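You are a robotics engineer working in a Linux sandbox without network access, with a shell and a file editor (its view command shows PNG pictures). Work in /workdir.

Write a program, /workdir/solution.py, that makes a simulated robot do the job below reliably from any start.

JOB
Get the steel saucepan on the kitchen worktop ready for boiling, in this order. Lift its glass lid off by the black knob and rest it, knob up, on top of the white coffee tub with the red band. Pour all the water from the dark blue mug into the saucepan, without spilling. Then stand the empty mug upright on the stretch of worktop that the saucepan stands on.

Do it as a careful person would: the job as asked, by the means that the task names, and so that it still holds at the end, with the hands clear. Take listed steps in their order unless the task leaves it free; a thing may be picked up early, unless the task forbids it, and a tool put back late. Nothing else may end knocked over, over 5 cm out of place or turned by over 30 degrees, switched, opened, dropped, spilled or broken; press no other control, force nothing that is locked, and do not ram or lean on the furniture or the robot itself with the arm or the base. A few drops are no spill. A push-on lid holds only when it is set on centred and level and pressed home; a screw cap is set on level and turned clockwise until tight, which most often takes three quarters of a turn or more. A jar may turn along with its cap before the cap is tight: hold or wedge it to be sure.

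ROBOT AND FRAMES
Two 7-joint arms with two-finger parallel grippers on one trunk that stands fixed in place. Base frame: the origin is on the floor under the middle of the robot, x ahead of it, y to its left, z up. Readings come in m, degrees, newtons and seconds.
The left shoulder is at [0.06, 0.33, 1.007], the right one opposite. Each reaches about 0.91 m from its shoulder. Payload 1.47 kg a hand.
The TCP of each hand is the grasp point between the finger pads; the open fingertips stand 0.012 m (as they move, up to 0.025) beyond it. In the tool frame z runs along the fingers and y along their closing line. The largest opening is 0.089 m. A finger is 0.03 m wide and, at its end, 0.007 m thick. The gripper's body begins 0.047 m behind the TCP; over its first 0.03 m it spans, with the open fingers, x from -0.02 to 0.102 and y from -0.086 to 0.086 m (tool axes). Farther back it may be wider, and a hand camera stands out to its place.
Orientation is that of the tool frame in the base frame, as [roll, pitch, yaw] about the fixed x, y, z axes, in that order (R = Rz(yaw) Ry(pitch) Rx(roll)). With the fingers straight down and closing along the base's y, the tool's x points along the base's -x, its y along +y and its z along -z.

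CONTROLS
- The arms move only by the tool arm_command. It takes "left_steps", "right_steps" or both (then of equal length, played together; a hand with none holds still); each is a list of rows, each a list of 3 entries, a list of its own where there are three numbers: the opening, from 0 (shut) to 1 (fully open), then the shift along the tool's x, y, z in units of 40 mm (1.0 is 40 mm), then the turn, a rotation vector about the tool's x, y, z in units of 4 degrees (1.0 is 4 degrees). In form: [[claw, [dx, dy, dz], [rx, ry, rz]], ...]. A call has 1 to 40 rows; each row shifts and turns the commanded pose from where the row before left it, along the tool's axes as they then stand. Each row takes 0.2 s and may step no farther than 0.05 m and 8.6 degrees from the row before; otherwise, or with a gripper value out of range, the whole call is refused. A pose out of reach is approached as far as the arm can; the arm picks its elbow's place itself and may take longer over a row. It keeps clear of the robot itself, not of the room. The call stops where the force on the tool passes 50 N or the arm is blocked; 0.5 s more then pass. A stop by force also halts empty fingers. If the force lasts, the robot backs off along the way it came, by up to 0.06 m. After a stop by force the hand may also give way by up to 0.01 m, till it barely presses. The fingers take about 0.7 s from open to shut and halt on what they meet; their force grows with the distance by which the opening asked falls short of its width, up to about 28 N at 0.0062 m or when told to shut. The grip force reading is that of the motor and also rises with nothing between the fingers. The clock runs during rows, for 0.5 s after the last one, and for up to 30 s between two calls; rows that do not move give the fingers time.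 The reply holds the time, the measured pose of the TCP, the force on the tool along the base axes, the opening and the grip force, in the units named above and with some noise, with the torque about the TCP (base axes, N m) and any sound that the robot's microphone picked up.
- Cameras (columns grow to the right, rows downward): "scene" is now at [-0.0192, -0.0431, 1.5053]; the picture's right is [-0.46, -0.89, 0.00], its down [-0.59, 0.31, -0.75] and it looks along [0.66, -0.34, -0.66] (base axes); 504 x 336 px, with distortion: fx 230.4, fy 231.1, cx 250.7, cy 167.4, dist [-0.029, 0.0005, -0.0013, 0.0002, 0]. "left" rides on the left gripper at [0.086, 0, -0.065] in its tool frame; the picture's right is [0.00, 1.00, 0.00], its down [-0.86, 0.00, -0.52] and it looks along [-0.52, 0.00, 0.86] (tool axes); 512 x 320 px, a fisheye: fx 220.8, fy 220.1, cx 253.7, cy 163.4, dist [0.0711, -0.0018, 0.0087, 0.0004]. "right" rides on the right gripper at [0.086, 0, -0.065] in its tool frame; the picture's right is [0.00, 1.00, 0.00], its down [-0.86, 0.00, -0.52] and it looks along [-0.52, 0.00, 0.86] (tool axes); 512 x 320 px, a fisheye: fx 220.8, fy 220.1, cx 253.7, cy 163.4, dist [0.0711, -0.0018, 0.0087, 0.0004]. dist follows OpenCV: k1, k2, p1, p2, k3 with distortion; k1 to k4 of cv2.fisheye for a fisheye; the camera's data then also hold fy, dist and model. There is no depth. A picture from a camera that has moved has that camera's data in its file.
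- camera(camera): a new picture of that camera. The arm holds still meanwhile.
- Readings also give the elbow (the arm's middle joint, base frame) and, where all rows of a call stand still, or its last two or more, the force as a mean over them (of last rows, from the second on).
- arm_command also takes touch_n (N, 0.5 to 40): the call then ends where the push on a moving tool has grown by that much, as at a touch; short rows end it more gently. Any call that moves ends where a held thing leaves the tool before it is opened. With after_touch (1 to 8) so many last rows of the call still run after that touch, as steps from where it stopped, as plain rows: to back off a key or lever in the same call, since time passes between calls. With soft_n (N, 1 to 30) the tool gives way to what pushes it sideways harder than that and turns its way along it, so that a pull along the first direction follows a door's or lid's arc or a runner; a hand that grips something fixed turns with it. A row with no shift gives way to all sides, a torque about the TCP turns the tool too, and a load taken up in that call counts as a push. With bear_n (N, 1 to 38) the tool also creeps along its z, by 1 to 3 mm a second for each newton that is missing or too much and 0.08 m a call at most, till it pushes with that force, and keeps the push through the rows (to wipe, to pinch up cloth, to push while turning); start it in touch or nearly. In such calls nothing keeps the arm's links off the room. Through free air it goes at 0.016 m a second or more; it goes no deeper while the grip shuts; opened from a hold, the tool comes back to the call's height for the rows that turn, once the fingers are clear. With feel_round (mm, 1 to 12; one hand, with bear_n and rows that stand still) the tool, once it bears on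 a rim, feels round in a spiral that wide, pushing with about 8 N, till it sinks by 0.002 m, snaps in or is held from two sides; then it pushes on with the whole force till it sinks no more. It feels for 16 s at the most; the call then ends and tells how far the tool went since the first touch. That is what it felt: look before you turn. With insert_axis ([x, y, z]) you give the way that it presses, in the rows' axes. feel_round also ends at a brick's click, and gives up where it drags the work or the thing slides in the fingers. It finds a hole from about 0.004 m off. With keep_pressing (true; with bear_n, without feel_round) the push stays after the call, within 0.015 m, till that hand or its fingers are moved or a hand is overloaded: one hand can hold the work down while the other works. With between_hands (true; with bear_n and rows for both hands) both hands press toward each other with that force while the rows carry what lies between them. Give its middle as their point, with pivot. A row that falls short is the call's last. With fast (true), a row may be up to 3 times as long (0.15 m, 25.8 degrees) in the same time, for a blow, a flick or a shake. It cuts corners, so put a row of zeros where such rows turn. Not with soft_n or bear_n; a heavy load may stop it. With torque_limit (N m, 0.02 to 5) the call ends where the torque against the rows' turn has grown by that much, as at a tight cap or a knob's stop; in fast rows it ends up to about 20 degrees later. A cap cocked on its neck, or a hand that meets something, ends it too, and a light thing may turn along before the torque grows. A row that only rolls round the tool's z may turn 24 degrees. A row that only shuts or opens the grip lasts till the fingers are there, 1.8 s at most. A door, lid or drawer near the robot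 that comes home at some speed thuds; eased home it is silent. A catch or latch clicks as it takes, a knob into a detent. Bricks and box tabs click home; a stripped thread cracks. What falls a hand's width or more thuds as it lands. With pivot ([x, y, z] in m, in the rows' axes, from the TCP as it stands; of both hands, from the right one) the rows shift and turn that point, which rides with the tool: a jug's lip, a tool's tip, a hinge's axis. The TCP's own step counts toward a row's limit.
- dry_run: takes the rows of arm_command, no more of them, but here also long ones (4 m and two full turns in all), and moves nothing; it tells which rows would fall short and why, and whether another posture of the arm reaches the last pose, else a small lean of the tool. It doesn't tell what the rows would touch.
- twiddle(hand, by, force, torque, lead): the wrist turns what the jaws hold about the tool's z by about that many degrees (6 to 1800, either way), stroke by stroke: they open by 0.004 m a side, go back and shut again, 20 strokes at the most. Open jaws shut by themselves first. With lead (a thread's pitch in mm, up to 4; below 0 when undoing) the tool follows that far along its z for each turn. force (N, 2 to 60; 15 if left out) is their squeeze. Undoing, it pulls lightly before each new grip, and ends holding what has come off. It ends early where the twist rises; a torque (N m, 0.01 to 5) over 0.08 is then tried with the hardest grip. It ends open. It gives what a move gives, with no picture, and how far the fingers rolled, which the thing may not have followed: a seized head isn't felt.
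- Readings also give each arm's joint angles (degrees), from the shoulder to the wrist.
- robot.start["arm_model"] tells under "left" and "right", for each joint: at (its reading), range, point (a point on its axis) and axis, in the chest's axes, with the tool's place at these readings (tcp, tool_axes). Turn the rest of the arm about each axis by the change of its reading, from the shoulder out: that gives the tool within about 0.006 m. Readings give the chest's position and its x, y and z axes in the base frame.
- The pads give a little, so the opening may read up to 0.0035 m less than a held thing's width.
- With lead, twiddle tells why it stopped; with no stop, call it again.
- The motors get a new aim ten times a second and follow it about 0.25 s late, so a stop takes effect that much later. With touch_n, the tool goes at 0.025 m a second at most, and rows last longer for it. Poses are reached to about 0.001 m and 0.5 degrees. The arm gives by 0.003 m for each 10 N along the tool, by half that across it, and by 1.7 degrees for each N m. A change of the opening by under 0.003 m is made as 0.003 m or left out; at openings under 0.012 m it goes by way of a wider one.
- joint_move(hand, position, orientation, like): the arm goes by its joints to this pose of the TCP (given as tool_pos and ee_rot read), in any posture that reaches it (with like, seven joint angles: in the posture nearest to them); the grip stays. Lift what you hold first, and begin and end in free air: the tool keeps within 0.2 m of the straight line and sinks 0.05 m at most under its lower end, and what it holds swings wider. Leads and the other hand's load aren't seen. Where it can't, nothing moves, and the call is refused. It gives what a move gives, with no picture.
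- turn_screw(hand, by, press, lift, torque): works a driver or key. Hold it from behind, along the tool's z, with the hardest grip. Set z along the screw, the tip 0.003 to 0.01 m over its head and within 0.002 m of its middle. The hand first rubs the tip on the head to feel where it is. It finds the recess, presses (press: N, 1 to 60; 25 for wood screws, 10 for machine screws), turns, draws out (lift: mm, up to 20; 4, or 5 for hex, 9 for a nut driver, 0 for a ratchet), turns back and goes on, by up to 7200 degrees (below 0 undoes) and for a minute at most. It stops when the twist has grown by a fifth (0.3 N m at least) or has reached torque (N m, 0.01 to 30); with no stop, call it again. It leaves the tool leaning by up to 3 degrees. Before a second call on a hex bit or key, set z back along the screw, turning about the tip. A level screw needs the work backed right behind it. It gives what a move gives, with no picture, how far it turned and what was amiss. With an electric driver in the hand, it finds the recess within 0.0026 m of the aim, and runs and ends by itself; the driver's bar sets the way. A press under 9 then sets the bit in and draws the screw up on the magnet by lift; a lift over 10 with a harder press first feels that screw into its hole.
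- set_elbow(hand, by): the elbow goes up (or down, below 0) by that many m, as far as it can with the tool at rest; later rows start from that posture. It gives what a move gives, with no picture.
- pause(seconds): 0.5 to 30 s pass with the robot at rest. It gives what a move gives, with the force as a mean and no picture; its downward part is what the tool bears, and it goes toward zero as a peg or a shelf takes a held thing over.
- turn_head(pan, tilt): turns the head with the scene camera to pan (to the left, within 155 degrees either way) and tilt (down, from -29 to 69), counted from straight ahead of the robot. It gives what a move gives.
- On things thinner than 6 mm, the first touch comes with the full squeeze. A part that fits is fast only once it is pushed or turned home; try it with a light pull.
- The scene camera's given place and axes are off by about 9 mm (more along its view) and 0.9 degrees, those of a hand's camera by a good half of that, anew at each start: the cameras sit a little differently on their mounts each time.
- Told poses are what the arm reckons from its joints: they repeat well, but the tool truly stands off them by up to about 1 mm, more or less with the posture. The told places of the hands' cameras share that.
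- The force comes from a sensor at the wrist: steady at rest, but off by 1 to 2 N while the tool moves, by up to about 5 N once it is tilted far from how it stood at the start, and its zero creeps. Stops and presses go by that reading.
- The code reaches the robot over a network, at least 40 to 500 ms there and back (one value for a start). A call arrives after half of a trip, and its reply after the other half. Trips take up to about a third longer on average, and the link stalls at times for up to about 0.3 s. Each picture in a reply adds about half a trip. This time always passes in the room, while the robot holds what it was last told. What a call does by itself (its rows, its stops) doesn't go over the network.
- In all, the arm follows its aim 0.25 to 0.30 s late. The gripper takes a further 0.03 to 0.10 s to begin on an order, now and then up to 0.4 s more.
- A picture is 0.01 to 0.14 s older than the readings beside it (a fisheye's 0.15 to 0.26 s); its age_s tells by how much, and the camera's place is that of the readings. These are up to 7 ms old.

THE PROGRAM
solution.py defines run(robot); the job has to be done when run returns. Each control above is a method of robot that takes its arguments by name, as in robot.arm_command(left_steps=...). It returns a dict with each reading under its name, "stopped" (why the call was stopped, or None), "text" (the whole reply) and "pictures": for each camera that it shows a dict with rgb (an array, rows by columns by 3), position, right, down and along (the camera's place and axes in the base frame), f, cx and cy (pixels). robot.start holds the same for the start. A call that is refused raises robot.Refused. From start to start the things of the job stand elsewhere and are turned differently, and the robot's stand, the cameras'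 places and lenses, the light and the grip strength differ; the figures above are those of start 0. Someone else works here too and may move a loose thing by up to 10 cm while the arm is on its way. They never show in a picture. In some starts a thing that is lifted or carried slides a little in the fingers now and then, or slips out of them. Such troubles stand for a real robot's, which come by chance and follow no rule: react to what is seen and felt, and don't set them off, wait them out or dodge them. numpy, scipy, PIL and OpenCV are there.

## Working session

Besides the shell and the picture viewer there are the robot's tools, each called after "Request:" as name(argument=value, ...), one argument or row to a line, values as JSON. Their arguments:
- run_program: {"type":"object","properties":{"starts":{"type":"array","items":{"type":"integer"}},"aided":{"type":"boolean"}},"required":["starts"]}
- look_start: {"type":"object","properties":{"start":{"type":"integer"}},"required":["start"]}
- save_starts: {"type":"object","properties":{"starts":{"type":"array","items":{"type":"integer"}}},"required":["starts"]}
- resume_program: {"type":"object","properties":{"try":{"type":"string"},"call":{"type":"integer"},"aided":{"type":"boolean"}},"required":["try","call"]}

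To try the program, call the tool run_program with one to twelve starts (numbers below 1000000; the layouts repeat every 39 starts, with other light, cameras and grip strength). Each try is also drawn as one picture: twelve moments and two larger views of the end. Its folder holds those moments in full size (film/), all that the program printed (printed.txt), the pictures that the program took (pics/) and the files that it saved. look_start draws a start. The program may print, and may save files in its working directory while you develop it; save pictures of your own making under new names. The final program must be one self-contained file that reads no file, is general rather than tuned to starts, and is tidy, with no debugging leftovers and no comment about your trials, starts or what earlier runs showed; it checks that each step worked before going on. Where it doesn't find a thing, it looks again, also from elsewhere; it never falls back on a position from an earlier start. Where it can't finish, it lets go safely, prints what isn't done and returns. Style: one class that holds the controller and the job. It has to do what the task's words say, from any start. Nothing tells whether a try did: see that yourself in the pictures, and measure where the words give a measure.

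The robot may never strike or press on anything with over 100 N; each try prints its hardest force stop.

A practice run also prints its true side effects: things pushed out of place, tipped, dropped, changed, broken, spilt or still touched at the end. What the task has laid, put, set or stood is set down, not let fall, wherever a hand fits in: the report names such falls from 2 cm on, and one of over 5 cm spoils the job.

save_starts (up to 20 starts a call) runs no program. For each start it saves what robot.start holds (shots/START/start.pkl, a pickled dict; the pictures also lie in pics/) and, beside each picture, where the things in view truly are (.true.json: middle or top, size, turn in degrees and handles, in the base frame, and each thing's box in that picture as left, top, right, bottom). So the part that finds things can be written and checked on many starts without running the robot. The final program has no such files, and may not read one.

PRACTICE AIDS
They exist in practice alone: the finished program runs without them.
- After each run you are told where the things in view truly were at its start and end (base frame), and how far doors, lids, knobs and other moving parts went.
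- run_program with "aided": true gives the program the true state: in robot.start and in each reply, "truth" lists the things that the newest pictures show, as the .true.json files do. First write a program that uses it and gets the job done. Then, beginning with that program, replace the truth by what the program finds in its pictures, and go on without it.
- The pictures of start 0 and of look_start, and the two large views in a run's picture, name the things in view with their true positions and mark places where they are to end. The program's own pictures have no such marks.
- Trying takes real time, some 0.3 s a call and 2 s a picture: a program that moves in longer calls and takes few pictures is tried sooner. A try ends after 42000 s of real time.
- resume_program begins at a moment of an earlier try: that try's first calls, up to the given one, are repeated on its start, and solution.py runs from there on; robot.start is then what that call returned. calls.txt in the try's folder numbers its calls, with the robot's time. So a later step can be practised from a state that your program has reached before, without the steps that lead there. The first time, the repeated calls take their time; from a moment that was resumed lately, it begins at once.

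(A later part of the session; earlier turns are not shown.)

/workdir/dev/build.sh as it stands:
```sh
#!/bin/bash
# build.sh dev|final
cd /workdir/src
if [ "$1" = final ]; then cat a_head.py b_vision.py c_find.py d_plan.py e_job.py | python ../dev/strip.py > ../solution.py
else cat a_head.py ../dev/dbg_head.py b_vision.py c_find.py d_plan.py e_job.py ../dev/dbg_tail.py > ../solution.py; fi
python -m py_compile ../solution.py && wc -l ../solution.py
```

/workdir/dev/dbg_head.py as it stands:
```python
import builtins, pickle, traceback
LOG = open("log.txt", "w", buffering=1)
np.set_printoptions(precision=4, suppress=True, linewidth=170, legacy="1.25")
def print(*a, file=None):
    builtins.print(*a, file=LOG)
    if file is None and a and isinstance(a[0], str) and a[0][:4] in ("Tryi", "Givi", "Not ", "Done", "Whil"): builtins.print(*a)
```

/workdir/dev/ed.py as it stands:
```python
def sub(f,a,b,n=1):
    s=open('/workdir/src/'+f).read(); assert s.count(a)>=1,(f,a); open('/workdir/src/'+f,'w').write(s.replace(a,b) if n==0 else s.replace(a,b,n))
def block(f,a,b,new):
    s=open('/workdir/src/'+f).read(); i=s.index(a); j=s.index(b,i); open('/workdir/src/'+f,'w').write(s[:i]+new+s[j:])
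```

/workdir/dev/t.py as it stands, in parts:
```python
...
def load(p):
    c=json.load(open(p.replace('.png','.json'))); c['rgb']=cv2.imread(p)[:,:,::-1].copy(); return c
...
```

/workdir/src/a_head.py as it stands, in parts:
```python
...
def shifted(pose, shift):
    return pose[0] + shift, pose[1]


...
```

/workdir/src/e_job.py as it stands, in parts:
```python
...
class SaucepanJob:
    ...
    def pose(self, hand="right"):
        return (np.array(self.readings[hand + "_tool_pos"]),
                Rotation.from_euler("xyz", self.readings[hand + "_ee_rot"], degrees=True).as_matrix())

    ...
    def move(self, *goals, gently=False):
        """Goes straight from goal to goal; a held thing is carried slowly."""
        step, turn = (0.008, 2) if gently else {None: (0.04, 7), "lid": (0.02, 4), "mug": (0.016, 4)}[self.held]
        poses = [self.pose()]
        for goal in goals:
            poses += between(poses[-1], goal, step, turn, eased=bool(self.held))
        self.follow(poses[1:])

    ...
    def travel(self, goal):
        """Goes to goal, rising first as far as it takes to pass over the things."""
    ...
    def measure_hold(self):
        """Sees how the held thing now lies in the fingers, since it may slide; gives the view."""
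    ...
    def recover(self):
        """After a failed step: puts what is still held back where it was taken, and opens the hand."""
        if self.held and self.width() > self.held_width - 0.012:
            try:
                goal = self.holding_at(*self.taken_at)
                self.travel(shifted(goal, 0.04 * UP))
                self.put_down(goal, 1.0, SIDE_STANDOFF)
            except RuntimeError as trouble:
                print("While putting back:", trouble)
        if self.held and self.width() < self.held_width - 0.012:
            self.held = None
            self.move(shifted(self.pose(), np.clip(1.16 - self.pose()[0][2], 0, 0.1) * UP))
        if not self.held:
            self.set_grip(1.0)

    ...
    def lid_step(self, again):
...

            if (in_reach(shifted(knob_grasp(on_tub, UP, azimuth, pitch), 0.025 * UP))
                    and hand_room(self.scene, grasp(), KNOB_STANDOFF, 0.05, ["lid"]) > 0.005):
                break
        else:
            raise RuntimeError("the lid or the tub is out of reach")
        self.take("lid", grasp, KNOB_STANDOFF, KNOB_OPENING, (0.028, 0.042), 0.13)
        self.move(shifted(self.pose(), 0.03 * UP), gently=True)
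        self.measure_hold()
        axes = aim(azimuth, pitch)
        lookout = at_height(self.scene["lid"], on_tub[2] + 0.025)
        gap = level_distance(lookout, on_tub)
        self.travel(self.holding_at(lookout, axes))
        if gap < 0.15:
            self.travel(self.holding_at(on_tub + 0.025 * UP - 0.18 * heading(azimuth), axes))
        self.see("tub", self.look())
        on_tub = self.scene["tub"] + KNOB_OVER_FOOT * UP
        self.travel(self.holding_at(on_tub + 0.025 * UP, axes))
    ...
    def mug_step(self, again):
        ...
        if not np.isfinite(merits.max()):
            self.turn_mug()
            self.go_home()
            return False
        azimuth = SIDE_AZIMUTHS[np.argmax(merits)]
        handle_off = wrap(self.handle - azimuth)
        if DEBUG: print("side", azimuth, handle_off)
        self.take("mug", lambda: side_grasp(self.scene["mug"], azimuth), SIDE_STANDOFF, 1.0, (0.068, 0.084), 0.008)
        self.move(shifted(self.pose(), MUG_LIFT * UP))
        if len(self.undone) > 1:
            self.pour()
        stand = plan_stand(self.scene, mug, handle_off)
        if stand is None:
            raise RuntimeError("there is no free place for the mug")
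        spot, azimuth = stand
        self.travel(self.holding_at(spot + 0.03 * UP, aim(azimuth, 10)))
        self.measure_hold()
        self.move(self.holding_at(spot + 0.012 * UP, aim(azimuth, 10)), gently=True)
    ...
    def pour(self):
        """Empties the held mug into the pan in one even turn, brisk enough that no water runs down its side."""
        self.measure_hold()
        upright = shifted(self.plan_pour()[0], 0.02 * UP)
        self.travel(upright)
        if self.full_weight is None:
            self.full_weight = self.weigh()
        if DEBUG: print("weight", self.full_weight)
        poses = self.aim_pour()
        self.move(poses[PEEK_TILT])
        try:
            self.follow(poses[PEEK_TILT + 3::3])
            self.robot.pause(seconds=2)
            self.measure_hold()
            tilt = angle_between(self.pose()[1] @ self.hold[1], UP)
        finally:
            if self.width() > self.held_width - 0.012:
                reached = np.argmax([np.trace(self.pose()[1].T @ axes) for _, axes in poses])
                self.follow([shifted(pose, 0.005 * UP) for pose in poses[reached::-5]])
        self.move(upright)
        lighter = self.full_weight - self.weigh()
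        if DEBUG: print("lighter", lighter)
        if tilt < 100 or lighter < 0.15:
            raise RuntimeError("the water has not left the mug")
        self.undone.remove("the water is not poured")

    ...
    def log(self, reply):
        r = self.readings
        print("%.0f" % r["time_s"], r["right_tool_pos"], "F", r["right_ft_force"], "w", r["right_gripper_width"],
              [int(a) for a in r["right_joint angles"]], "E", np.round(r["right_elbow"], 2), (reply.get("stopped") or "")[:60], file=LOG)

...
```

View /workdir/dev/v.png

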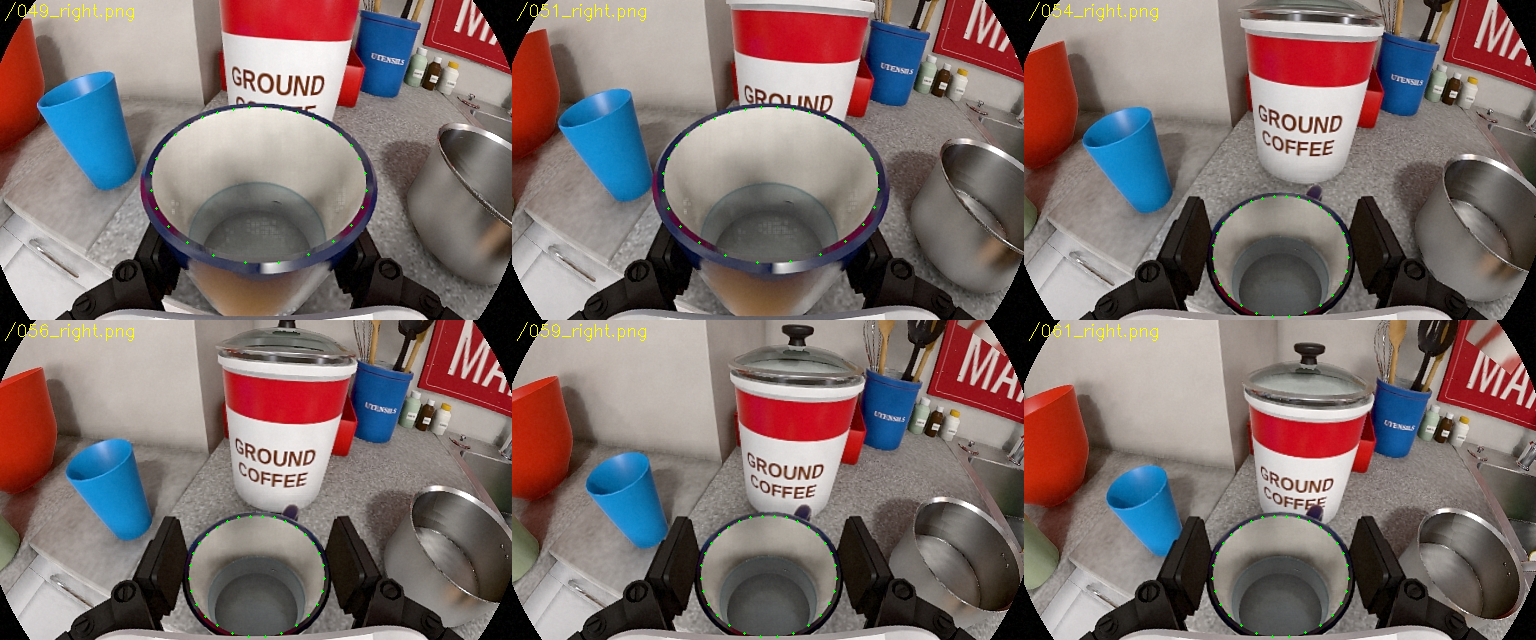

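```bash
cd /workdir && python - <<'E'
exec(open('/workdir/dev/ed.py').read())
sub('e_job.py','''        self.move(shifted(self.pose(), MUG_LIFT * UP))
''','''        self.move(shifted(self.pose(), MUG_LIFT * UP), gently=True)
        self.measure_hold()
''')
sub('e_job.py','''        self.measure_hold()
        upright = shifted''','''        upright = shifted''')
sub('e_job.py','''                self.travel(shifted(goal, 0.04 * UP))
''','''                self.travel(shifted(goal, np.clip(self.pose()[0][2] - goal[0][2], 0.02, MUG_SLIDE) * UP))
''')
E
python - <<'E'
import glob,re,json,numpy as np
for d in sorted(glob.glob('/workdir/runs/01[3-7]_*')):
    s=int(d.split('start')[1])%39
    T=[t for f in glob.glob(f'/workdir/shots/{s}/pics/*.true.json') for t in json.load(open(f))['things'] if t['name']=='mug' and abs(t['size'][2]-.098)<.002]
    L=open(d+'/log.txt').read(); m=re.findall(r'see mug \[(.*?)\]',L)[0]; m=np.array(m.split(),float)
    if T:
        t=T[0]; c=np.array(t['centre'][:2])-0.0195*np.array([np.cos(np.radians(t['yaw'])),np.sin(np.radians(t['yaw']))])
        print(d[-11:],np.round(1000*(m[:2]-c)),end='; ')
E
```

```text
013_start16 [2. 0.]; /014_start0 [ 0. -0.]; 014_start17 [3. 2.]; /014_start2 [-0. -0.]; 014_start29 [ 0. -1.]; 015_start29 [ 0. -1.]; 015_start36 [ 0. -0.]; /016_start1 [ 0. -1.]; 016_start10 [4. 2.]; 016_start14 [0. 1.]; 016_start26 [ 1. -1.]; 016_start35 [2. 1.]; /016_start6 [-0.  2.]; /016_start7 [1. 1.]; /016_start8 [-0.  0.]; 017_start42 [ 1. -0.]; 017_start43 [ 3. -0.]; 017_start44 [3. 1.]; 017_start48 [ 2. -0.]; 017_start50 [-0. -1.]; 017_start51 [3. 0.]; 017_start52 [ 0. -0.]; 017_start54 [1. 1.]; 017_start57 [-0. -1.]; 017_start58 [-0. -0.]; 017_start59 [3. 0.]; 017_start60 [0. 1.]; 
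```

```bash
cd /workdir && dev/build.sh dev
```

```text
1189 ../solution.py
```

Request:
run_program(
  starts=[51,61,62,63,64,66,67,69,70,71,72,73],
)

```text
start 51: the program ran to its end; ended at 699 s after 290 calls; force stops 0; side effects: mug navy tipped; pan was pushed out of place; picture: runs/025_start51/film.png
truly, at the start (base frame, m): saucepan lid middle [0.545, -0.346, 1.008], turned -135.0 degrees; coffee tub middle [0.788, -0.272, 1.004], turned -135.0 degrees; mug middle [0.641, -0.154, 0.959], turned -53.0 degrees; saucepan middle [0.495, -0.396, 0.951], turned -135.0 degrees; left kitchen worktop top [0.75, -0.407, 0.91], turned -135.0 degrees; striped dish towel middle [0.629, -0.432, 1.379], its own corners [[0.62, -0.416, 1.164], [0.622, -0.473, 1.18], [0.559, -0.415, 1.581], [0.679, -0.41, 1.492]], 14% lying open
truly, at the end (base frame, m): saucepan lid middle [0.791, -0.27, 1.126], turned -130.0 degrees; coffee tub middle [0.794, -0.275, 1.004], turned -135.0 degrees; mug middle [0.676, -0.244, 0.941], turned -112.0 degrees; saucepan middle [0.441, -0.453, 0.951], turned -132.0 degrees; left kitchen worktop top [0.75, -0.407, 0.91], turned -135.0 degrees
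truly, parts that move: tap spout turns from 0 (shut) to 60 (open) degrees: 0 at the start, 0 to 0 on the way, 0 at the end; left kitchen cupboard door turns from 0 (shut) to 94 (open) degrees: 0 at the start, 0 to 0 on the way, 0 at the end
Trying again: the pan is not where it was
Trying again: the water has not left the mug
Trying again: the water has not left the mug
Trying again: the water has not left the mug
Trying again: the water has not left the mug
Trying again: the mug has been moved
Trying again: the water has not left the mug
Trying again: the mug has slid down so far that the water would run over a finger
Trying again: the water has not left the mug
Trying again: the mug slipped out of the fingers
Trying again: there is no clear way for the hand
Trying again: there is no clear way for the hand
Giving up: too many attempts
Not done: the water is not poured; the mug is not stood down

start 61: the program ran to its end; ended at 122 s after 61 calls; force stops 0; side effects: none; picture: runs/025_start61/film.png
truly, at the start (base frame, m): saucepan lid middle [0.509, -0.311, 1.008], turned -135.0 degrees; coffee tub middle [0.735, -0.26, 1.004], turned 40.0 degrees; mug middle [0.614, -0.129, 0.959], turned -24.0 degrees; saucepan middle [0.459, -0.361, 0.951], turned -135.0 degrees; left kitchen worktop top [0.715, -0.372, 0.91], turned -135.0 degrees; striped dish towel middle [0.593, -0.397, 1.379], its own corners [[0.585, -0.381, 1.164], [0.586, -0.437, 1.18], [0.524, -0.379, 1.581], [0.643, -0.375, 1.492]], 14% lying open
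truly, at the end (base frame, m): saucepan lid middle [0.737, -0.259, 1.126], turned -135.0 degrees; coffee tub middle [0.735, -0.259, 1.004], turned 40.0 degrees; mug middle [0.598, -0.186, 0.959], turned -53.0 degrees; saucepan middle [0.459, -0.361, 0.951], turned -135.0 degrees; left kitchen worktop top [0.715, -0.372, 0.91], turned -135.0 degrees; lid middle [0.735, -0.259, 1.096], turned 40.0 degrees; striped dish towel middle [0.593, -0.397, 1.379], its own corners [[0.585, -0.381, 1.164], [0.586, -0.437, 1.18], [0.524, -0.379, 1.581], [0.643, -0.375, 1.492]], 14% lying open; plastic cup middle [0.778, -0.014, 0.965], turned -135.0 degrees
Done.

start 62: the program ran to its end; ended at 182 s after 77 calls; force stops 0; side effects: none; picture: runs/025_start62/film.png
truly, at the start (base frame, m): saucepan lid middle [0.545, -0.346, 1.008], turned -135.0 degrees; coffee tub middle [0.788, -0.272, 1.004], turned -135.0 degrees; mug middle [0.681, -0.175, 0.959], turned 60.0 degrees; saucepan middle [0.495, -0.396, 0.951], turned -135.0 degrees; left kitchen worktop top [0.75, -0.407, 0.91], turned -135.0 degrees; striped dish towel middle [0.629, -0.432, 1.379], its own corners [[0.62, -0.416, 1.164], [0.622, -0.473, 1.18], [0.559, -0.415, 1.581], [0.679, -0.41, 1.492]], 14% lying open
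truly, at the end (base frame, m): saucepan lid middle [0.79, -0.272, 1.126], turned -135.0 degrees; coffee tub middle [0.788, -0.272, 1.004], turned -135.0 degrees; mug middle [0.66, -0.189, 0.959], turned 5.0 degrees; saucepan middle [0.495, -0.397, 0.951], turned -135.0 degrees; left kitchen worktop top [0.75, -0.407, 0.91], turned -135.0 degrees; lid middle [0.788, -0.272, 1.096], turned -135.0 degrees; plastic cup middle [0.813, -0.049, 0.965], turned -135.0 degrees; striped dish towel middle [0.629, -0.432, 1.379], its own corners [[0.62, -0.416, 1.164], [0.622, -0.473, 1.18], [0.559, -0.415, 1.581], [0.679, -0.41, 1.492]], 14% lying open
truly, parts that move: left kitchen cupboard door turns from 0 (shut) to 94 (open) degrees: 0 at the start, 0 to 0 on the way, 0 at the end
Done.

start 63: the program ran to its end; ended at 120 s after 61 calls; force stops 0; side effects: none; picture: runs/025_start63/film.png
truly, at the start (base frame, m): saucepan lid middle [0.509, -0.382, 1.008], turned -135.0 degrees; coffee tub middle [0.743, -0.315, 1.004], turned 122.0 degrees; mug middle [0.563, -0.229, 0.959], turned -53.0 degrees; saucepan middle [0.459, -0.432, 0.951], turned -135.0 degrees; left kitchen worktop top [0.715, -0.442, 0.91], turned -135.0 degrees; striped dish towel middle [0.593, -0.467, 1.379], its own corners [[0.585, -0.451, 1.164], [0.586, -0.508, 1.18], [0.524, -0.45, 1.581], [0.644, -0.446, 1.492]], 14% lying open; slotted spoon middle [0.752, -0.58, 1.081], turned 150.0 degrees; lid middle [0.743, -0.315, 1.096], turned 122.0 degrees; wooden spoon middle [0.763, -0.641, 1.068], turned -136.0 degrees
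truly, at the end (base frame, m): saucepan lid middle [0.745, -0.313, 1.126], turned -135.0 degrees; coffee tub middle [0.742, -0.315, 1.004], turned 122.0 degrees; mug middle [0.59, -0.255, 0.959], turned -60.0 degrees; saucepan middle [0.459, -0.432, 0.951], turned -135.0 degrees; left kitchen worktop top [0.715, -0.442, 0.91], turned -135.0 degrees; lid middle [0.742, -0.315, 1.096], turned 122.0 degrees; plastic cup middle [0.778, -0.085, 0.965], turned -135.0 degrees; striped dish towel middle [0.593, -0.467, 1.379], its own corners [[0.585, -0.451, 1.164], [0.586, -0.508, 1.18], [0.524, -0.45, 1.581], [0.644, -0.446, 1.492]], 14% lying open
Done.

start 64: the program ran to its end; ended at 213 s after 87 calls; force stops 0; side effects: none; picture: runs/025_start64/film.png
truly, at the start (base frame, m): saucepan lid middle [0.545, -0.346, 1.008], turned -135.0 degrees; coffee tub middle [0.803, -0.258, 1.004], turned -52.0 degrees; mug middle [0.683, -0.116, 0.959], turned -13.0 degrees; saucepan middle [0.495, -0.396, 0.951], turned -135.0 degrees; left kitchen worktop top [0.75, -0.407, 0.91], turned -135.0 degrees
truly, at the end (base frame, m): saucepan lid middle [0.801, -0.257, 1.126], turned -135.0 degrees; coffee tub middle [0.802, -0.259, 1.004], turned -53.0 degrees; mug middle [0.642, -0.224, 0.959], turned -39.0 degrees; saucepan middle [0.495, -0.396, 0.951], turned -135.0 degrees; left kitchen worktop top [0.75, -0.407, 0.91], turned -135.0 degrees; lid middle [0.802, -0.259, 1.096], turned -53.0 degrees; plastic cup middle [0.813, -0.049, 0.965], turned -135.0 degrees; striped dish towel middle [0.629, -0.432, 1.379], its own corners [[0.62, -0.416, 1.164], [0.622, -0.473, 1.18], [0.559, -0.415, 1.581], [0.679, -0.41, 1.492]], 14%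 lying open
Trying again: the mug has slid down so far that the water would run over a finger
Done.

start 66: the program ran to its end; ended at 168 s after 77 calls; force stops 0; side effects: none; picture: runs/025_start66/film.png
truly, at the start (base frame, m): saucepan lid middle [0.509, -0.311, 1.008], turned -135.0 degrees; coffee tub middle [0.753, -0.237, 1.004], turned -135.0 degrees; mug middle [0.661, -0.067, 0.959], turned -121.0 degrees; saucepan middle [0.459, -0.361, 0.951], turned -135.0 degrees; left kitchen worktop top [0.715, -0.371, 0.91], turned -135.0 degrees; striped dish towel middle [0.593, -0.397, 1.379], its own corners [[0.585, -0.381, 1.164], [0.586, -0.437, 1.18], [0.524, -0.379, 1.581], [0.644, -0.375, 1.492]], 14% lying open; plastic cup middle [0.778, -0.014, 0.965], turned -135.0 degrees; lid middle [0.753, -0.237, 1.096], turned -135.0 degrees
truly, at the end (base frame, m): saucepan lid middle [0.755, -0.237, 1.126], turned -135.0 degrees; coffee tub middle [0.753, -0.237, 1.004], turned -136.0 degrees; mug middle [0.59, -0.187, 0.959], turned -65.0 degrees; saucepan middle [0.459, -0.361, 0.951], turned -135.0 degrees; left kitchen worktop top [0.715, -0.371, 0.91], turned -135.0 degrees; lid middle [0.753, -0.237, 1.096], turned -136.0 degrees; striped dish towel middle [0.593, -0.397, 1.379], its own corners [[0.585, -0.381, 1.164], [0.586, -0.437, 1.18], [0.524, -0.379, 1.581], [0.644, -0.375, 1.492]], 14% lying open; plastic cup middle [0.778, -0.014, 0.965], turned -135.0 degrees
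Done.

start 67: the program ran to its end; ended at 157 s after 78 calls; force stops 0; side effects: none; picture: runs/025_start67/film.png
truly, at the start (base frame, m): saucepan lid middle [0.509, -0.311, 1.008], turned -135.0 degrees; coffee tub middle [0.728, -0.223, 1.004], turned -111.0 degrees; mug middle [0.616, -0.092, 0.959], turned -158.0 degrees; saucepan middle [0.459, -0.361, 0.951], turned -135.0 degrees; left kitchen worktop top [0.715, -0.371, 0.91], turned -135.0 degrees; striped dish towel middle [0.593, -0.397, 1.379], its own corners [[0.585, -0.381, 1.164], [0.586, -0.437, 1.18], [0.524, -0.379, 1.581], [0.644, -0.375, 1.492]], 14% lying open; lid middle [0.728, -0.223, 1.096], turned -111.0 degrees; plastic cup middle [0.778, -0.014, 0.965], turned -135.0 degrees
truly, at the end (base frame, m): saucepan lid middle [0.732, -0.221, 1.126], turned -135.0 degrees; coffee tub middle [0.727, -0.222, 1.004], turned -112.0 degrees; mug middle [0.59, -0.192, 0.959], turned -77.0 degrees; saucepan middle [0.459, -0.361, 0.951], turned -135.0 degrees; left kitchen worktop top [0.715, -0.371, 0.91], turned -135.0 degrees; lid middle [0.727, -0.222, 1.096], turned -112.0 degrees; striped dish towel middle [0.593, -0.397, 1.379], its own corners [[0.585, -0.381, 1.164], [0.586, -0.437, 1.18], [0.524, -0.379, 1.581], [0.644, -0.375, 1.492]], 14% lying open; plastic cup middle [0.778, -0.014, 0.965], turned -135.0 degrees
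Done.

start 69: the program ran to its end; ended at 160 s after 77 calls; force stops 0; side effects: none; picture: runs/025_start69/film.png
truly, at the start (base frame, m): saucepan lid middle [0.509, -0.311, 1.008], turned -135.0 degrees; coffee tub middle [0.783, -0.213, 1.004], turned -46.0 degrees; mug middle [0.572, -0.147, 0.959], turned 161.0 degrees; saucepan middle [0.459, -0.361, 0.951], turned -135.0 degrees; left kitchen worktop top [0.715, -0.371, 0.91], turned -135.0 degrees; striped dish towel middle [0.593, -0.397, 1.379], its own corners [[0.585, -0.381, 1.164], [0.586, -0.437, 1.18], [0.524, -0.379, 1.581], [0.644, -0.375, 1.492]], 14% lying open
truly, at the end (base frame, m): saucepan lid middle [0.785, -0.211, 1.126], turned -134.0 degrees; coffee tub middle [0.783, -0.213, 1.004], turned -46.0 degrees; mug middle [0.602, -0.193, 0.959], turned -65.0 degrees; saucepan middle [0.459, -0.361, 0.951], turned -135.0 degrees; left kitchen worktop top [0.715, -0.371, 0.91], turned -135.0 degrees; lid middle [0.783, -0.213, 1.096], turned -46.0 degrees; striped dish towel middle [0.593, -0.397, 1.379], its own corners [[0.585, -0.381, 1.164], [0.586, -0.437, 1.18], [0.524, -0.379, 1.581], [0.644, -0.375, 1.492]], 14% lying open; plastic cup middle [0.778, -0.014, 0.965], turned -135.0 degrees
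Done.

start 70: the program ran to its end; ended at 173 s after 79 calls; force stops 0; side effects: none; picture: runs/025_start70/film.png
truly, at the start (base frame, m): saucepan lid middle [0.545, -0.276, 1.008], turned -135.0 degrees; coffee tub middle [0.788, -0.201, 1.004], turned -135.0 degrees; mug middle [0.692, -0.039, 0.959], turned 165.0 degrees; saucepan middle [0.495, -0.326, 0.951], turned -135.0 degrees; left kitchen worktop top [0.75, -0.336, 0.91], turned -135.0 degrees; striped dish towel middle [0.629, -0.361, 1.379], its own corners [[0.62, -0.345, 1.164], [0.622, -0.402, 1.18], [0.559, -0.344, 1.581], [0.679, -0.34, 1.492]], 14% lying open
truly, at the end (base frame, m): saucepan lid middle [0.79, -0.199, 1.126], turned -135.0 degrees; coffee tub middle [0.788, -0.202, 1.004], turned -135.0 degrees; mug middle [0.621, -0.153, 0.959], turned -70.0 degrees; saucepan middle [0.495, -0.326, 0.951], turned -135.0 degrees; left kitchen worktop top [0.75, -0.336, 0.91], turned -135.0 degrees; lid middle [0.788, -0.202, 1.096], turned -135.0 degrees; striped dish towel middle [0.629, -0.361, 1.379], its own corners [[0.62, -0.345, 1.164], [0.622, -0.402, 1.18], [0.559, -0.344, 1.581], [0.679, -0.34, 1.492]], 14% lying open; plastic cup middle [0.813, 0.021, 0.965], turned -135.0 degrees
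truly, parts that move: stove oven dial turns from 0 (shut) to 260 (open) degrees: 0 at the start, 0 to 0 on the way, 0 at the end
Done.

start 71: the program ran to its end; ended at 185 s after 94 calls; force stops 0; side effects: none; picture: runs/025_start71/film.png
truly, at the start (base frame, m): saucepan lid middle [0.545, -0.276, 1.008], turned -135.0 degrees; coffee tub middle [0.765, -0.216, 1.004], turned -27.0 degrees; mug middle [0.644, -0.057, 0.959], turned -144.0 degrees; saucepan middle [0.495, -0.326, 0.951], turned -135.0 degrees; left kitchen worktop top [0.75, -0.336, 0.91], turned -135.0 degrees; lid middle [0.765, -0.216, 1.096], turned -27.0 degrees; striped dish towel middle [0.629, -0.361, 1.379], its own corners [[0.62, -0.345, 1.164], [0.622, -0.402, 1.18], [0.559, -0.344, 1.581], [0.679, -0.34, 1.492]], 14% lying open; plastic cup middle [0.813, 0.021, 0.965], turned -135.0 degrees
truly, at the end (base frame, m): saucepan lid middle [0.767, -0.216, 1.126], turned -135.0 degrees; coffee tub middle [0.765, -0.216, 1.004], turned -27.0 degrees; mug middle [0.629, -0.154, 0.959], turned -66.0 degrees; saucepan middle [0.494, -0.325, 0.951], turned -135.0 degrees; left kitchen worktop top [0.75, -0.336, 0.91], turned -135.0 degrees; lid middle [0.765, -0.216, 1.096], turned -27.0 degrees; striped dish towel middle [0.629, -0.361, 1.379], its own corners [[0.62, -0.345, 1.164], [0.622, -0.402, 1.18], [0.559, -0.344, 1.581], [0.679, -0.34, 1.492]], 14% lying open; plastic cup middle [0.813, 0.021, 0.965], turned -135.0 degrees
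Trying again: the lid slipped out of the fingers
Done.

start 72: the program ran to its end; ended at 148 s after 76 calls; force stops 0; side effects: none; picture: runs/025_start72/film.png
truly, at the start (base frame, m): saucepan lid middle [0.509, -0.311, 1.008], turned -135.0 degrees; coffee tub middle [0.753, -0.237, 1.004], turned -135.0 degrees; mug middle [0.634, -0.142, 0.959], turned 52.0 degrees; saucepan middle [0.459, -0.361, 0.951], turned -135.0 degrees; left kitchen worktop top [0.715, -0.372, 0.91], turned -135.0 degrees; striped dish towel middle [0.593, -0.397, 1.379], its own corners [[0.585, -0.381, 1.164], [0.586, -0.437, 1.18], [0.524, -0.379, 1.581], [0.643, -0.375, 1.492]], 14% lying open
truly, at the end (base frame, m): saucepan lid middle [0.755, -0.236, 1.126], turned -135.0 degrees; coffee tub middle [0.753, -0.237, 1.004], turned -135.0 degrees; mug middle [0.622, -0.154, 0.959], turned 3.0 degrees; saucepan middle [0.459, -0.361, 0.951], turned -135.0 degrees; left kitchen worktop top [0.715, -0.372, 0.91], turned -135.0 degrees; lid middle [0.753, -0.237, 1.096], turned -135.0 degrees; striped dish towel middle [0.593, -0.397, 1.379], its own corners [[0.585, -0.381, 1.164], [0.586, -0.437, 1.18], [0.524, -0.379, 1.581], [0.643, -0.375, 1.492]], 14% lying open; plastic cup middle [0.778, -0.014, 0.965], turned -135.0 degrees
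Done.

start 73: the program ran to its end; ended at 165 s after 80 calls; force stops 0; side effects: mug navy broken; spilled 145 ml or g; mug navy was dropped, not set down; something was spilt; picture: runs/025_start73/film.png
truly, at the start (base frame, m): saucepan lid middle [0.509, -0.311, 1.008], turned -135.0 degrees; coffee tub middle [0.776, -0.198, 1.004], turned -135.0 degrees; mug middle [0.652, -0.079, 0.959], turned 166.0 degrees; saucepan middle [0.459, -0.361, 0.951], turned -135.0 degrees; left kitchen worktop top [0.715, -0.371, 0.91], turned -135.0 degrees; striped dish towel middle [0.593, -0.397, 1.379], its own corners [[0.585, -0.381, 1.164], [0.586, -0.437, 1.18], [0.524, -0.379, 1.581], [0.644, -0.375, 1.492]], 14% lying open
truly, at the end (base frame, m): saucepan lid middle [0.777, -0.198, 1.126], turned -135.0 degrees; coffee tub middle [0.776, -0.198, 1.004], turned -136.0 degrees; mug middle [-3.773, -9.072, -59.979], turned -87.0 degrees; saucepan middle [0.459, -0.361, 0.951], turned -135.0 degrees; left kitchen worktop top [0.715, -0.371, 0.91], turned -135.0 degrees; lid middle [0.776, -0.198, 1.096], turned -136.0 degrees; striped dish towel middle [0.593, -0.397, 1.379], its own corners [[0.585, -0.381, 1.164], [0.586, -0.437, 1.18], [0.524, -0.379, 1.581], [0.644, -0.375, 1.492]], 14% lying open; plastic cup middle [0.778, -0.014, 0.965], turned -135.0 degrees
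Trying again: the mug slipped out of the fingers
Trying again: there is no clear way for the hand
Trying again: there is no clear way for the hand
Trying again: there is no clear way for the hand
Trying again: there is no clear way for the hand
Trying again: there is no clear way for the hand
Trying again: there is no clear way for the hand
Trying again: there is no clear way for the hand
Trying again: there is no clear way for the hand
Trying again: there is no clear way for the hand
Trying again: there is no clear way for the hand
Giving up: too many attempts
Not done: the water is not poured; the mug is not stood down
```

```bash
cd /workdir && sed -n '45,140p' runs/025_start51/log.txt | cut -c1-175 | grep -v '^  mug\|^  held\|^  edge'; grep 'lighter\|weight' runs/025_start51/log.txt | tr '\n' ' '
```

```text
see mug [ 0.6319 -0.1383  1.0078]
  pan [(array([ 0.5476, -0.3379]), 0.93), (array([ 0.4156, -0.3839]), 0.73), (array([ 0.5416, -0.3039]), 0.62)]
see pan [ 0.5476 -0.3379  0.993 ]
side -30.0 -22.0
62 [0.5575, -0.0958, 0.9606] F [0.1, -0.6, -0.5] w 0.0887 [0, 25, 54, 124, -103, 92, 137] E [ 0.21 -0.29  1.26] 
LOOK 7 take t=62
see mug [ 0.6308 -0.1392  1.0068]
64 [0.5693, -0.1037, 0.9581] F [-0.3, -0.2, -0.5] w 0.0887 [-1, 25, 53, 124, -104, 90, 137] E [ 0.22 -0.29  1.26] 
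68 [0.6254, -0.1358, 0.9583] F [-0.1, -0.4, 0.0] w 0.0887 [-4, 27, 48, 120, -110, 84, 135] E [ 0.23 -0.3   1.25] 
LOOK 8 check_between_fingers t=68
75 [0.6259, -0.1366, 1.0731] F [0.0, -0.9, -5.1] w 0.0788 [-12, 12, 54, 117, -100, 75, 122] E [ 0.16 -0.31  1.29] 
LOOK 9 measure_hold t=75
hold [48.2965  0.3513 -2.6521] 1.0724531208285015
83 [0.5279, -0.3895, 1.0761] F [0.9, 0.7, -0.1] w 0.0815 [-3, -29, -3, 147, -158, 18, 158] E [-0.04 -0.33  1.29] 
weight 0.5
87 [0.4702, -0.4291, 1.0736] F [1.3, 0.4, -1.4] w 0.0815 [-4, -41, -10, 156, -161, 16, 134] E [-0.1  -0.33  1.26] 
LOOK 10 measure_hold t=87
hold [ 8.9982  1.3897 -3.8985] 14.971111407115352
  pan [(array([ 0.4876, -0.4019]), 0.6), (array([ 0.4856, -0.3919]), 0.49), (array([ 0.6336, -0.4159]), 0.42)]
Trying again: the pan is not where it was
98 [0.6324, -0.1401, 1.0646] F [0.8, -0.6, -4.8] w 0.0815 [-12, 15, 54, 116, -101, 76, 116] E [ 0.17 -0.31  1.28] 
99 [0.6333, -0.1398, 1.0628] F [-0.1, -0.3, -5.2] w 0.0815 [-12, 15, 54, 115, -101, 76, 116] E [ 0.18 -0.31  1.28] 
103 [0.6338, -0.1394, 0.9972] F [0.0, -0.5, -3.7] w 0.0815 [-7, 23, 50, 118, -107, 81, 124] E [ 0.21 -0.31  1.26] stopped in row 16 (right hand): the force on the tool change
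108 [0.5648, -0.0973, 0.9977] F [0.6, -0.6, -0.5] w 0.0887 [-1, 20, 54, 122, -98, 88, 126] E [ 0.19 -0.29  1.27] 
112 [0.5101, -0.06, 1.24] F [0.3, -0.1, -0.6] w 0.0887 [-5, -3, 44, 83, -20, 78, 49] E [ 0.08 -0.3   1.3 ] 
115 [0.5977, -0.1299, 1.1796] F [-0.1, -0.3, -0.3] w 0.0887 [-9, 0, 38, 94, -25, 61, 50] E [ 0.1 -0.3  1.3] 
LOOK 11 look_down_on_mug t=115
see mug [ 0.6325 -0.1374  1.0075]
  pan [(array([ 0.4956, -0.3899]), 0.88), (array([ 0.5136, -0.3199]), 0.62), (array([ 0.5016, -0.3279]), 0.61)]
see pan [ 0.4956 -0.3899  0.993 ]
side -35.0 -21.0
119 [0.5625, -0.087, 0.9595] F [-0.2, -0.4, -0.7] w 0.0887 [10, 27, 45, 118, -98, 95, 137] E [ 0.22 -0.26  1.25] 
LOOK 12 take t=119
see mug [ 0.6312 -0.1386  1.0068]
121 [0.5732, -0.0982, 0.9584] F [0.0, -0.8, -0.4] w 0.0887 [8, 27, 44, 118, -99, 93, 137] E [ 0.22 -0.27  1.25] 
125 [0.6257, -0.1358, 0.959] F [-0.3, -0.6, -0.9] w 0.0887 [4, 28, 40, 115, -104, 87, 135] E [ 0.23 -0.28  1.25] 
LOOK 13 check_between_fingers t=125
133 [0.6259, -0.1352, 1.0752] F [-0.2, -0.6, -5.0] w 0.0795 [0, 15, 45, 112, -97, 81, 122] E [ 0.17 -0.29  1.28] 
LOOK 14 measure_hold t=133
hold [48.2787  0.4345 -2.6699] 0.5029708582352512
142 [0.4711, -0.4393, 1.0748] F [-0.1, -0.7, -5.1] w 0.0788 [0, -42, -16, 156, -151, 18, 143] E [-0.1  -0.34  1.26] 
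weight 0.5
145 [0.4091, -0.4712, 1.0725] F [0.1, -0.7, -5.1] w 0.0788 [-13, -55, -13, 163, -159, 11, 127] E [-0.15 -0.29  1.22] 
LOOK 15 measure_hold t=145
hold [46.9746  0.3911 -2.824 ] 21.047667034509825
  pan [(array([ 0.4856, -0.4019]), 0.92), (array([ 0.4876, -0.3299]), 0.56), (array([ 0.4756, -0.3319]), 0.54)]
see pan [ 0.4856 -0.4019  0.993 ]
148 [0.3963, -0.4805, 1.0749] F [-0.1, -0.9, -5.3] w 0.0788 [-17, -56, -12, 163, -159, 8, 128] E [-0.15 -0.28  1.21] 
LOOK 16 measure_hold t=148
hold [46.846  -0.0173 -2.8009] 21.04201591337689
  pan [(array([ 0.4856, -0.4019]), 0.99), (array([ 0.4796, -0.3359]), 0.6), (array([ 0.5056, -0.4679]), 0.58)]
see pan [ 0.4856 -0.4019  0.993 ]
152 [0.4544, -0.4638, 1.0642] F [-0.1, -0.7, -5.2] w 0.0788 [-13, -42, -6, 159, -153, 19, 130] E [-0.1  -0.3   1.26] 
160 [0.4646, -0.4376, 1.0932] F [-0.4, -0.7, -3.7] w 0.0788 [-45, -52, 40, 160, -148, 26, 68] E [-0.06 -0.16  1.22] 
LOOK 17 measure_hold t=160
hold [46.8855  0.182  -2.9951] 114.26349252131341
169 [0.458, -0.4541, 1.0624] F [-0.2, -0.6, -3.6] w 0.0788 [-4, -43, -14, 159, -152, 19, 140] E [-0.1  -0.33  1.25] 
170 [0.4714, -0.4388, 1.0745] F [-0.3, -0.5, -3.7] w 0.0788 [0, -42, -16, 157, -151, 19, 144] E [-0.1  -0.34  1.26] 
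lighter -2.9
Trying again: the water has not left the mug
180 [0.6263, -0.1352, 1.0254] F [-0.4, -0.8, -3.4] w 0.0793 [14, 17, 28, 114, -96, 78, 128] E [ 0.18 -0.27  1.27] 
184 [0.6261, -0.1347, 0.9785] F [-0.2, -0.8, -2.9] w 0.0793 [13, 22, 30, 115, -99, 80, 133] E [ 0.21 -0.27  1.26] stopped in row 12 (right hand): the force on the tool change
189 [0.5597, -0.0895, 0.9777] F [-0.1, -1.0, -1.1] w 0.0887 [19, 20, 33, 118, -92, 87, 135] E [ 0.19 -0.25  1.27] 
194 [0.5114, -0.0595, 1.2405] F [0.1, -0.7, -0.9] w 0.0887 [11, -2, 27, 83, -21, 79, 50] E [ 0.09 -0.3   1.3 ] 
196 [0.5967, -0.1299, 1.1797] F [0.0, -0.5, -0.7] w 0.0887 [6, 0, 21, 94, -26, 62, 51] E [ 0.1  -0.31  1.3 ] 
LOOK 18 look_down_on_mug t=196
see mug [ 0.6283 -0.1333  1.0072]
  pan [(array([ 0.4956, -0.3899]), 0.87), (array([ 0.3576, -0.4199]), 0.74), (array([ 0.4616, -0.5319]), 0.67)]
see pan [ 0.4956 -0.3899  0.993 ]
side -40.0 -20.0
200 [0.5627, -0.0772, 0.959] F [0.1, -0.5, -0.9] w 0.0887 [27, 27, 28, 111, -90, 93, 137] E [ 0.21 -0.23  1.25] 
LOOK 19 take t=200
see mug [ 0.6272 -0.1343  1.007 ]
202 [0.5736, -0.089, 0.9591] F [0.1, -0.6, -0.7] w 0.0887 [25, 27, 27, 111, -90, 92, 135] E [ 0.21 -0.23  1.24] 
206 [0.6229, -0.1306, 0.9591] F [-0.2, -0.9, -0.7] w 0.0887 [20, 27, 24, 111, -96, 85, 135] E [ 0.22 -0.25  1.25] 
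LOOK 20 check_between_fingers t=206
214 [0.6223, -0.1318, 1.0738] F [-0.3, -0.8, -3.5] w 0.0793 [19, 15, 25, 108, -90, 82, 122] E [ 0.17 -0.27  1.28] 
LOOK 21 measure_hold t=214
hold [47.422   0.7939 -5.7034] 2.987769838263804
weight 0.5 weight 0.5 lighter -2.9 weight 0.5 lighter -3.5999999999999996 weight 0.5 lighter -3.2 weight 0.5 lighter -3.4 weight 0.5 lighter -3.5 weight 0.5 lighter -3.4 
```

```bash
cd /workdir && grep -n -B22 -A6 'mug slipped' runs/025_start73/log.txt | cut -c1-200
```

```text
61-86 [0.6307, -0.0752, 0.9963] F [0.2, -0.3, -4.2] w 0.0814 [-51, 62, 91, 106, -53, 44, -16] E [ 0.26 -0.5   1.14] 
62-88 [0.6301, -0.0749, 0.9889] F [0.6, -0.1, -2.4] w 0.0814 [-51, 62, 90, 107, -53, 43, -16] E [ 0.26 -0.5   1.14] stopped in row 4 (right hand): the force on the tool changed
63-92 [0.6115, -0.1155, 1.0426] F [0.3, -0.3, -0.2] w 0.0889 [-60, 61, 99, 109, -48, 49, -19] E [ 0.23 -0.52  1.16] 
64-96 [0.5098, -0.0608, 1.2405] F [0.1, -0.3, -0.3] w 0.0889 [-72, 5, 118, 83, -29, 81, 55] E [ 0.11 -0.32  1.3 ] 
65-98 [0.5095, -0.0596, 1.2404] F [0.0, 0.1, -0.5] w 0.0889 [-36, -9, 69, 84, -12, 76, 44] E [ 0.07 -0.27  1.3 ] 
66-100 [0.51, -0.0598, 1.24] F [0.1, -0.2, -0.2] w 0.0889 [-2, -3, 41, 83, -20, 78, 49] E [ 0.09 -0.3   1.3 ] 
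67-102 [0.5964, -0.0653, 1.1798] F [0.0, -0.4, -0.2] w 0.0889 [-1, 8, 40, 85, -35, 69, 60] E [ 0.14 -0.3   1.29] 
68-LOOK 9 look_down_on_mug t=102
69-  mug [ 0.6313 -0.0772  1.007 ] [0.9939] 1.0 -0.70288026 0.12872094
70-see mug [ 0.6313 -0.0772  1.007 ]
71-  pan [(array([ 0.5126, -0.308 ]), 0.79), (array([ 0.5146, -0.25  ]), 0.62), (array([ 0.5066, -0.268 ]), 0.61)]
72-see pan [ 0.5126 -0.308   0.993 ]
73-side -60.0 -20.0
74-107 [0.5881, -0.0034, 0.9594] F [0.0, -0.5, -0.7] w 0.0889 [43, 57, 21, 61, -84, 115, 124] E [ 0.24 -0.13  1.12] 
75-LOOK 10 take t=107
76-  mug [ 0.6302 -0.0775  1.0074] [0.989] 1.0 -1.3238633 0.08661041
77-see mug [ 0.6302 -0.0775  1.0074]
78-109 [0.5948, -0.0153, 0.959] F [0.0, -0.4, -0.6] w 0.0889 [42, 56, 21, 63, -84, 114, 124] E [ 0.25 -0.13  1.13] 
79-113 [0.6272, -0.0722, 0.9589] F [0.0, -0.5, -0.6] w 0.0889 [35, 50, 19, 73, -84, 107, 126] E [ 0.26 -0.17  1.16] 
80-LOOK 11 check_between_fingers t=113
81-  held mug [-0.0003 -0.0003 -0.0004  0.0063 -0.0037] 0.94
82-119 [0.6272, -0.0725, 1.0531] F [0.2, -0.3, -0.6] w 0.0 [35, 43, 21, 70, -85, 110, 117] E [ 0.24 -0.18  1.19] stopped in row 17 (right hand): the held thing left the tool
83:Trying again: the mug slipped out of the fingers
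84-121 [0.6274, -0.073, 1.1526] F [0.2, -0.4, -0.8] w 0.0 [37, 40, 19, 61, -87, 112, 105] E [ 0.23 -0.18  1.2 ] 
85-127 [0.5102, -0.0591, 1.2408] F [0.1, -0.1, -0.4] w 0.0889 [13, -2, 26, 83, -21, 79, 50] E [ 0.09 -0.3   1.3 ] 
86-129 [0.5964, -0.0686, 1.1794] F [0.0, -0.2, -0.4] w 0.0889 [12, 6, 24, 85, -32, 68, 58] E [ 0.14 -0.29  1.29] 
87-LOOK 12 look_down_on_mug t=129
88-  mug [ 0.7289 -0.1215  1.0074] [0.3814] 0.5666666666666667 0.16082525 0.051507633
89-  mug [0.6637 0.0387 1.025 ] [0.3383] 0.4 0.1266239 0.059954863
```

```bash
cd /workdir && cat dev/k.py; python - <<'E'
import pickle
S=pickle.load(open('/workdir/shots/0/start.pkl','rb'))
for h in ('right','left'):
    print(h,[ (j['range']) for j in S['arm_model'][h]['joints']] if 'joints' in S['arm_model'][h] else S['arm_model'][h])
E
cat dev/k1.py | head -60
```

```text
import sys,re,pickle,glob
sys.path.insert(0,'/workdir/dev')
from lib import *
st=pickle.load(open('/workdir/shots/16/start.pkl','rb')) if glob.glob('/workdir/shots/16/start.pkl') else pickle.load(open(glob.glob('/workdir/shots/*/start.pkl')[0],'rb'))
K=Kin(st,'right')
def info(q):
    p,R,P,A=K.fk(np.radians(q)); S,E,W=P[1],P[3],P[5]
    n=(W-S)/np.linalg.norm(W-S); up=np.array([0,0,1.])-n*n[2]; up/=np.linalg.norm(up); right=np.cross(n,up)
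    e=E-S; return p,E,W,np.degrees(np.arctan2(e@right,e@up))
if __name__=='__main__':
    print(np.degrees(K.lim).round())
    for l in open(glob.glob('/workdir/runs/'+sys.argv[1]+'*')[0]+'/log.txt'):
        m=re.match(r'(\d+) \[.*w [\d.]+ (\[.*?\])(.*)',l)
        if m:
            q=eval(m[2]); p,E,W,s=info(q); print(m[1],p.round(2),'E',E.round(2),'W',W.round(2),'sw %.0f'%s,q,m[3][30:60])
right {'at': [69.75, -44.56, -21.97, 100.74, -17.73, 120.38, -135.51], 'range': [[-175.0, 175.0], [-116.0, 118.0], [-175.0, 175.0], [-3.0, 181.0], [-175.0, 175.0], [-95.0, 178.0], [-175.0, 175.0]], 'point': [[0.06, -0.33, 0.0], [0.06, -0.33, 0.0], [-0.0111, -0.5229, 0.2088], [0.0193, -0.4971, 0.2429], [0.2197, -0.3331, 0.48], [0.2197, -0.3331, 0.48], [0.274, -0.2797, 0.3831]], 'axis': [[0.0, 0.0, 1.0], [-0.9382, 0.3461, 0.0], [-0.2428, -0.6582, 0.7126], [-0.7778, 0.5711, 0.2625], [0.6148, 0.6046, 0.5064], [-0.7011, 0.713, -0.0001], [0.0006, 0.0004, -1.0]], 'slides': [False, False, False, False, False, False, False], 'tcp': [0.2741, -0.2797, 0.2333], 'tool_axes': [[-1.0, -0.0004, -0.0006], [-0.0004, 1.0, 0.0004], [0.0006, 0.0004, -1.0]]}
left {'at': [50.89, 9.06, 4.1, 53.58, -0.74, 117.38, -125.36], 'range': [[-175.0, 175.0], [-116.0, 118.0], [-175.0, 175.0], [-3.0, 181.0], [-175.0, 175.0], [-95.0, 178.0], [-175.0, 175.0]], 'point': [[0.06, 0.33, 0.0], [0.06, 0.33, 0.0], [0.0891, 0.2942, 0.2893], [0.1188, 0.2517, 0.2811], [0.2751, 0.0334, 0.5074], [0.2751, 0.0334, 0.5074], [0.3192, -0.0285, 0.4104]], 'axis': [[0.0, 0.0, -1.0], [0.7759, 0.6309, 0.0], [-0.0993, 0.1221, -0.9875], [0.8185, 0.5744, -0.0113], [-0.5143, 0.7239, -0.4599], [0.8151, 0.5793, 0.0003], [-0.0003, -0.0001, 1.0]], 'slides': [False, False, False, False, False, False, False], 'tcp': [0.3192, -0.0285, 0.2606], 'tool_axes':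 [[-1.0, -0.0008, -0.0003], [-0.0008, 1.0, 0.0001], [0.0003, 0.0001, -1.0]]}
from lib import *
d=pickle.load(open('../shots/4/start.pkl','rb'))
K=Kin(d,'right')
print(K.fk(np.zeros(7)))
for p,R in [((0.3,-0.3,1.2),aim(0,45)),((0.35,-0.25,1.15),aim(0,30)),((0.509,-0.311,1.03),aim(0,30)),((0.753,-0.237,1.15),aim(5,30)),((0.63,-0.12,0.97),aim(0,20)),((0.63,-0.12,0.97),aim(-30,20))]:
    for q0 in ([0,-20,0,40,0,20,0],[0,-20,0,40,0,-20,0]):
        q,e=K.ik(np.array(p),R,np.radians(q0)); print(p,np.degrees(q).round(),round(e,4),K.fk(q)[2][[3,5]].round(3).tolist())
K=Kin(d,'left')
print(K.fk(np.zeros(7)))
```

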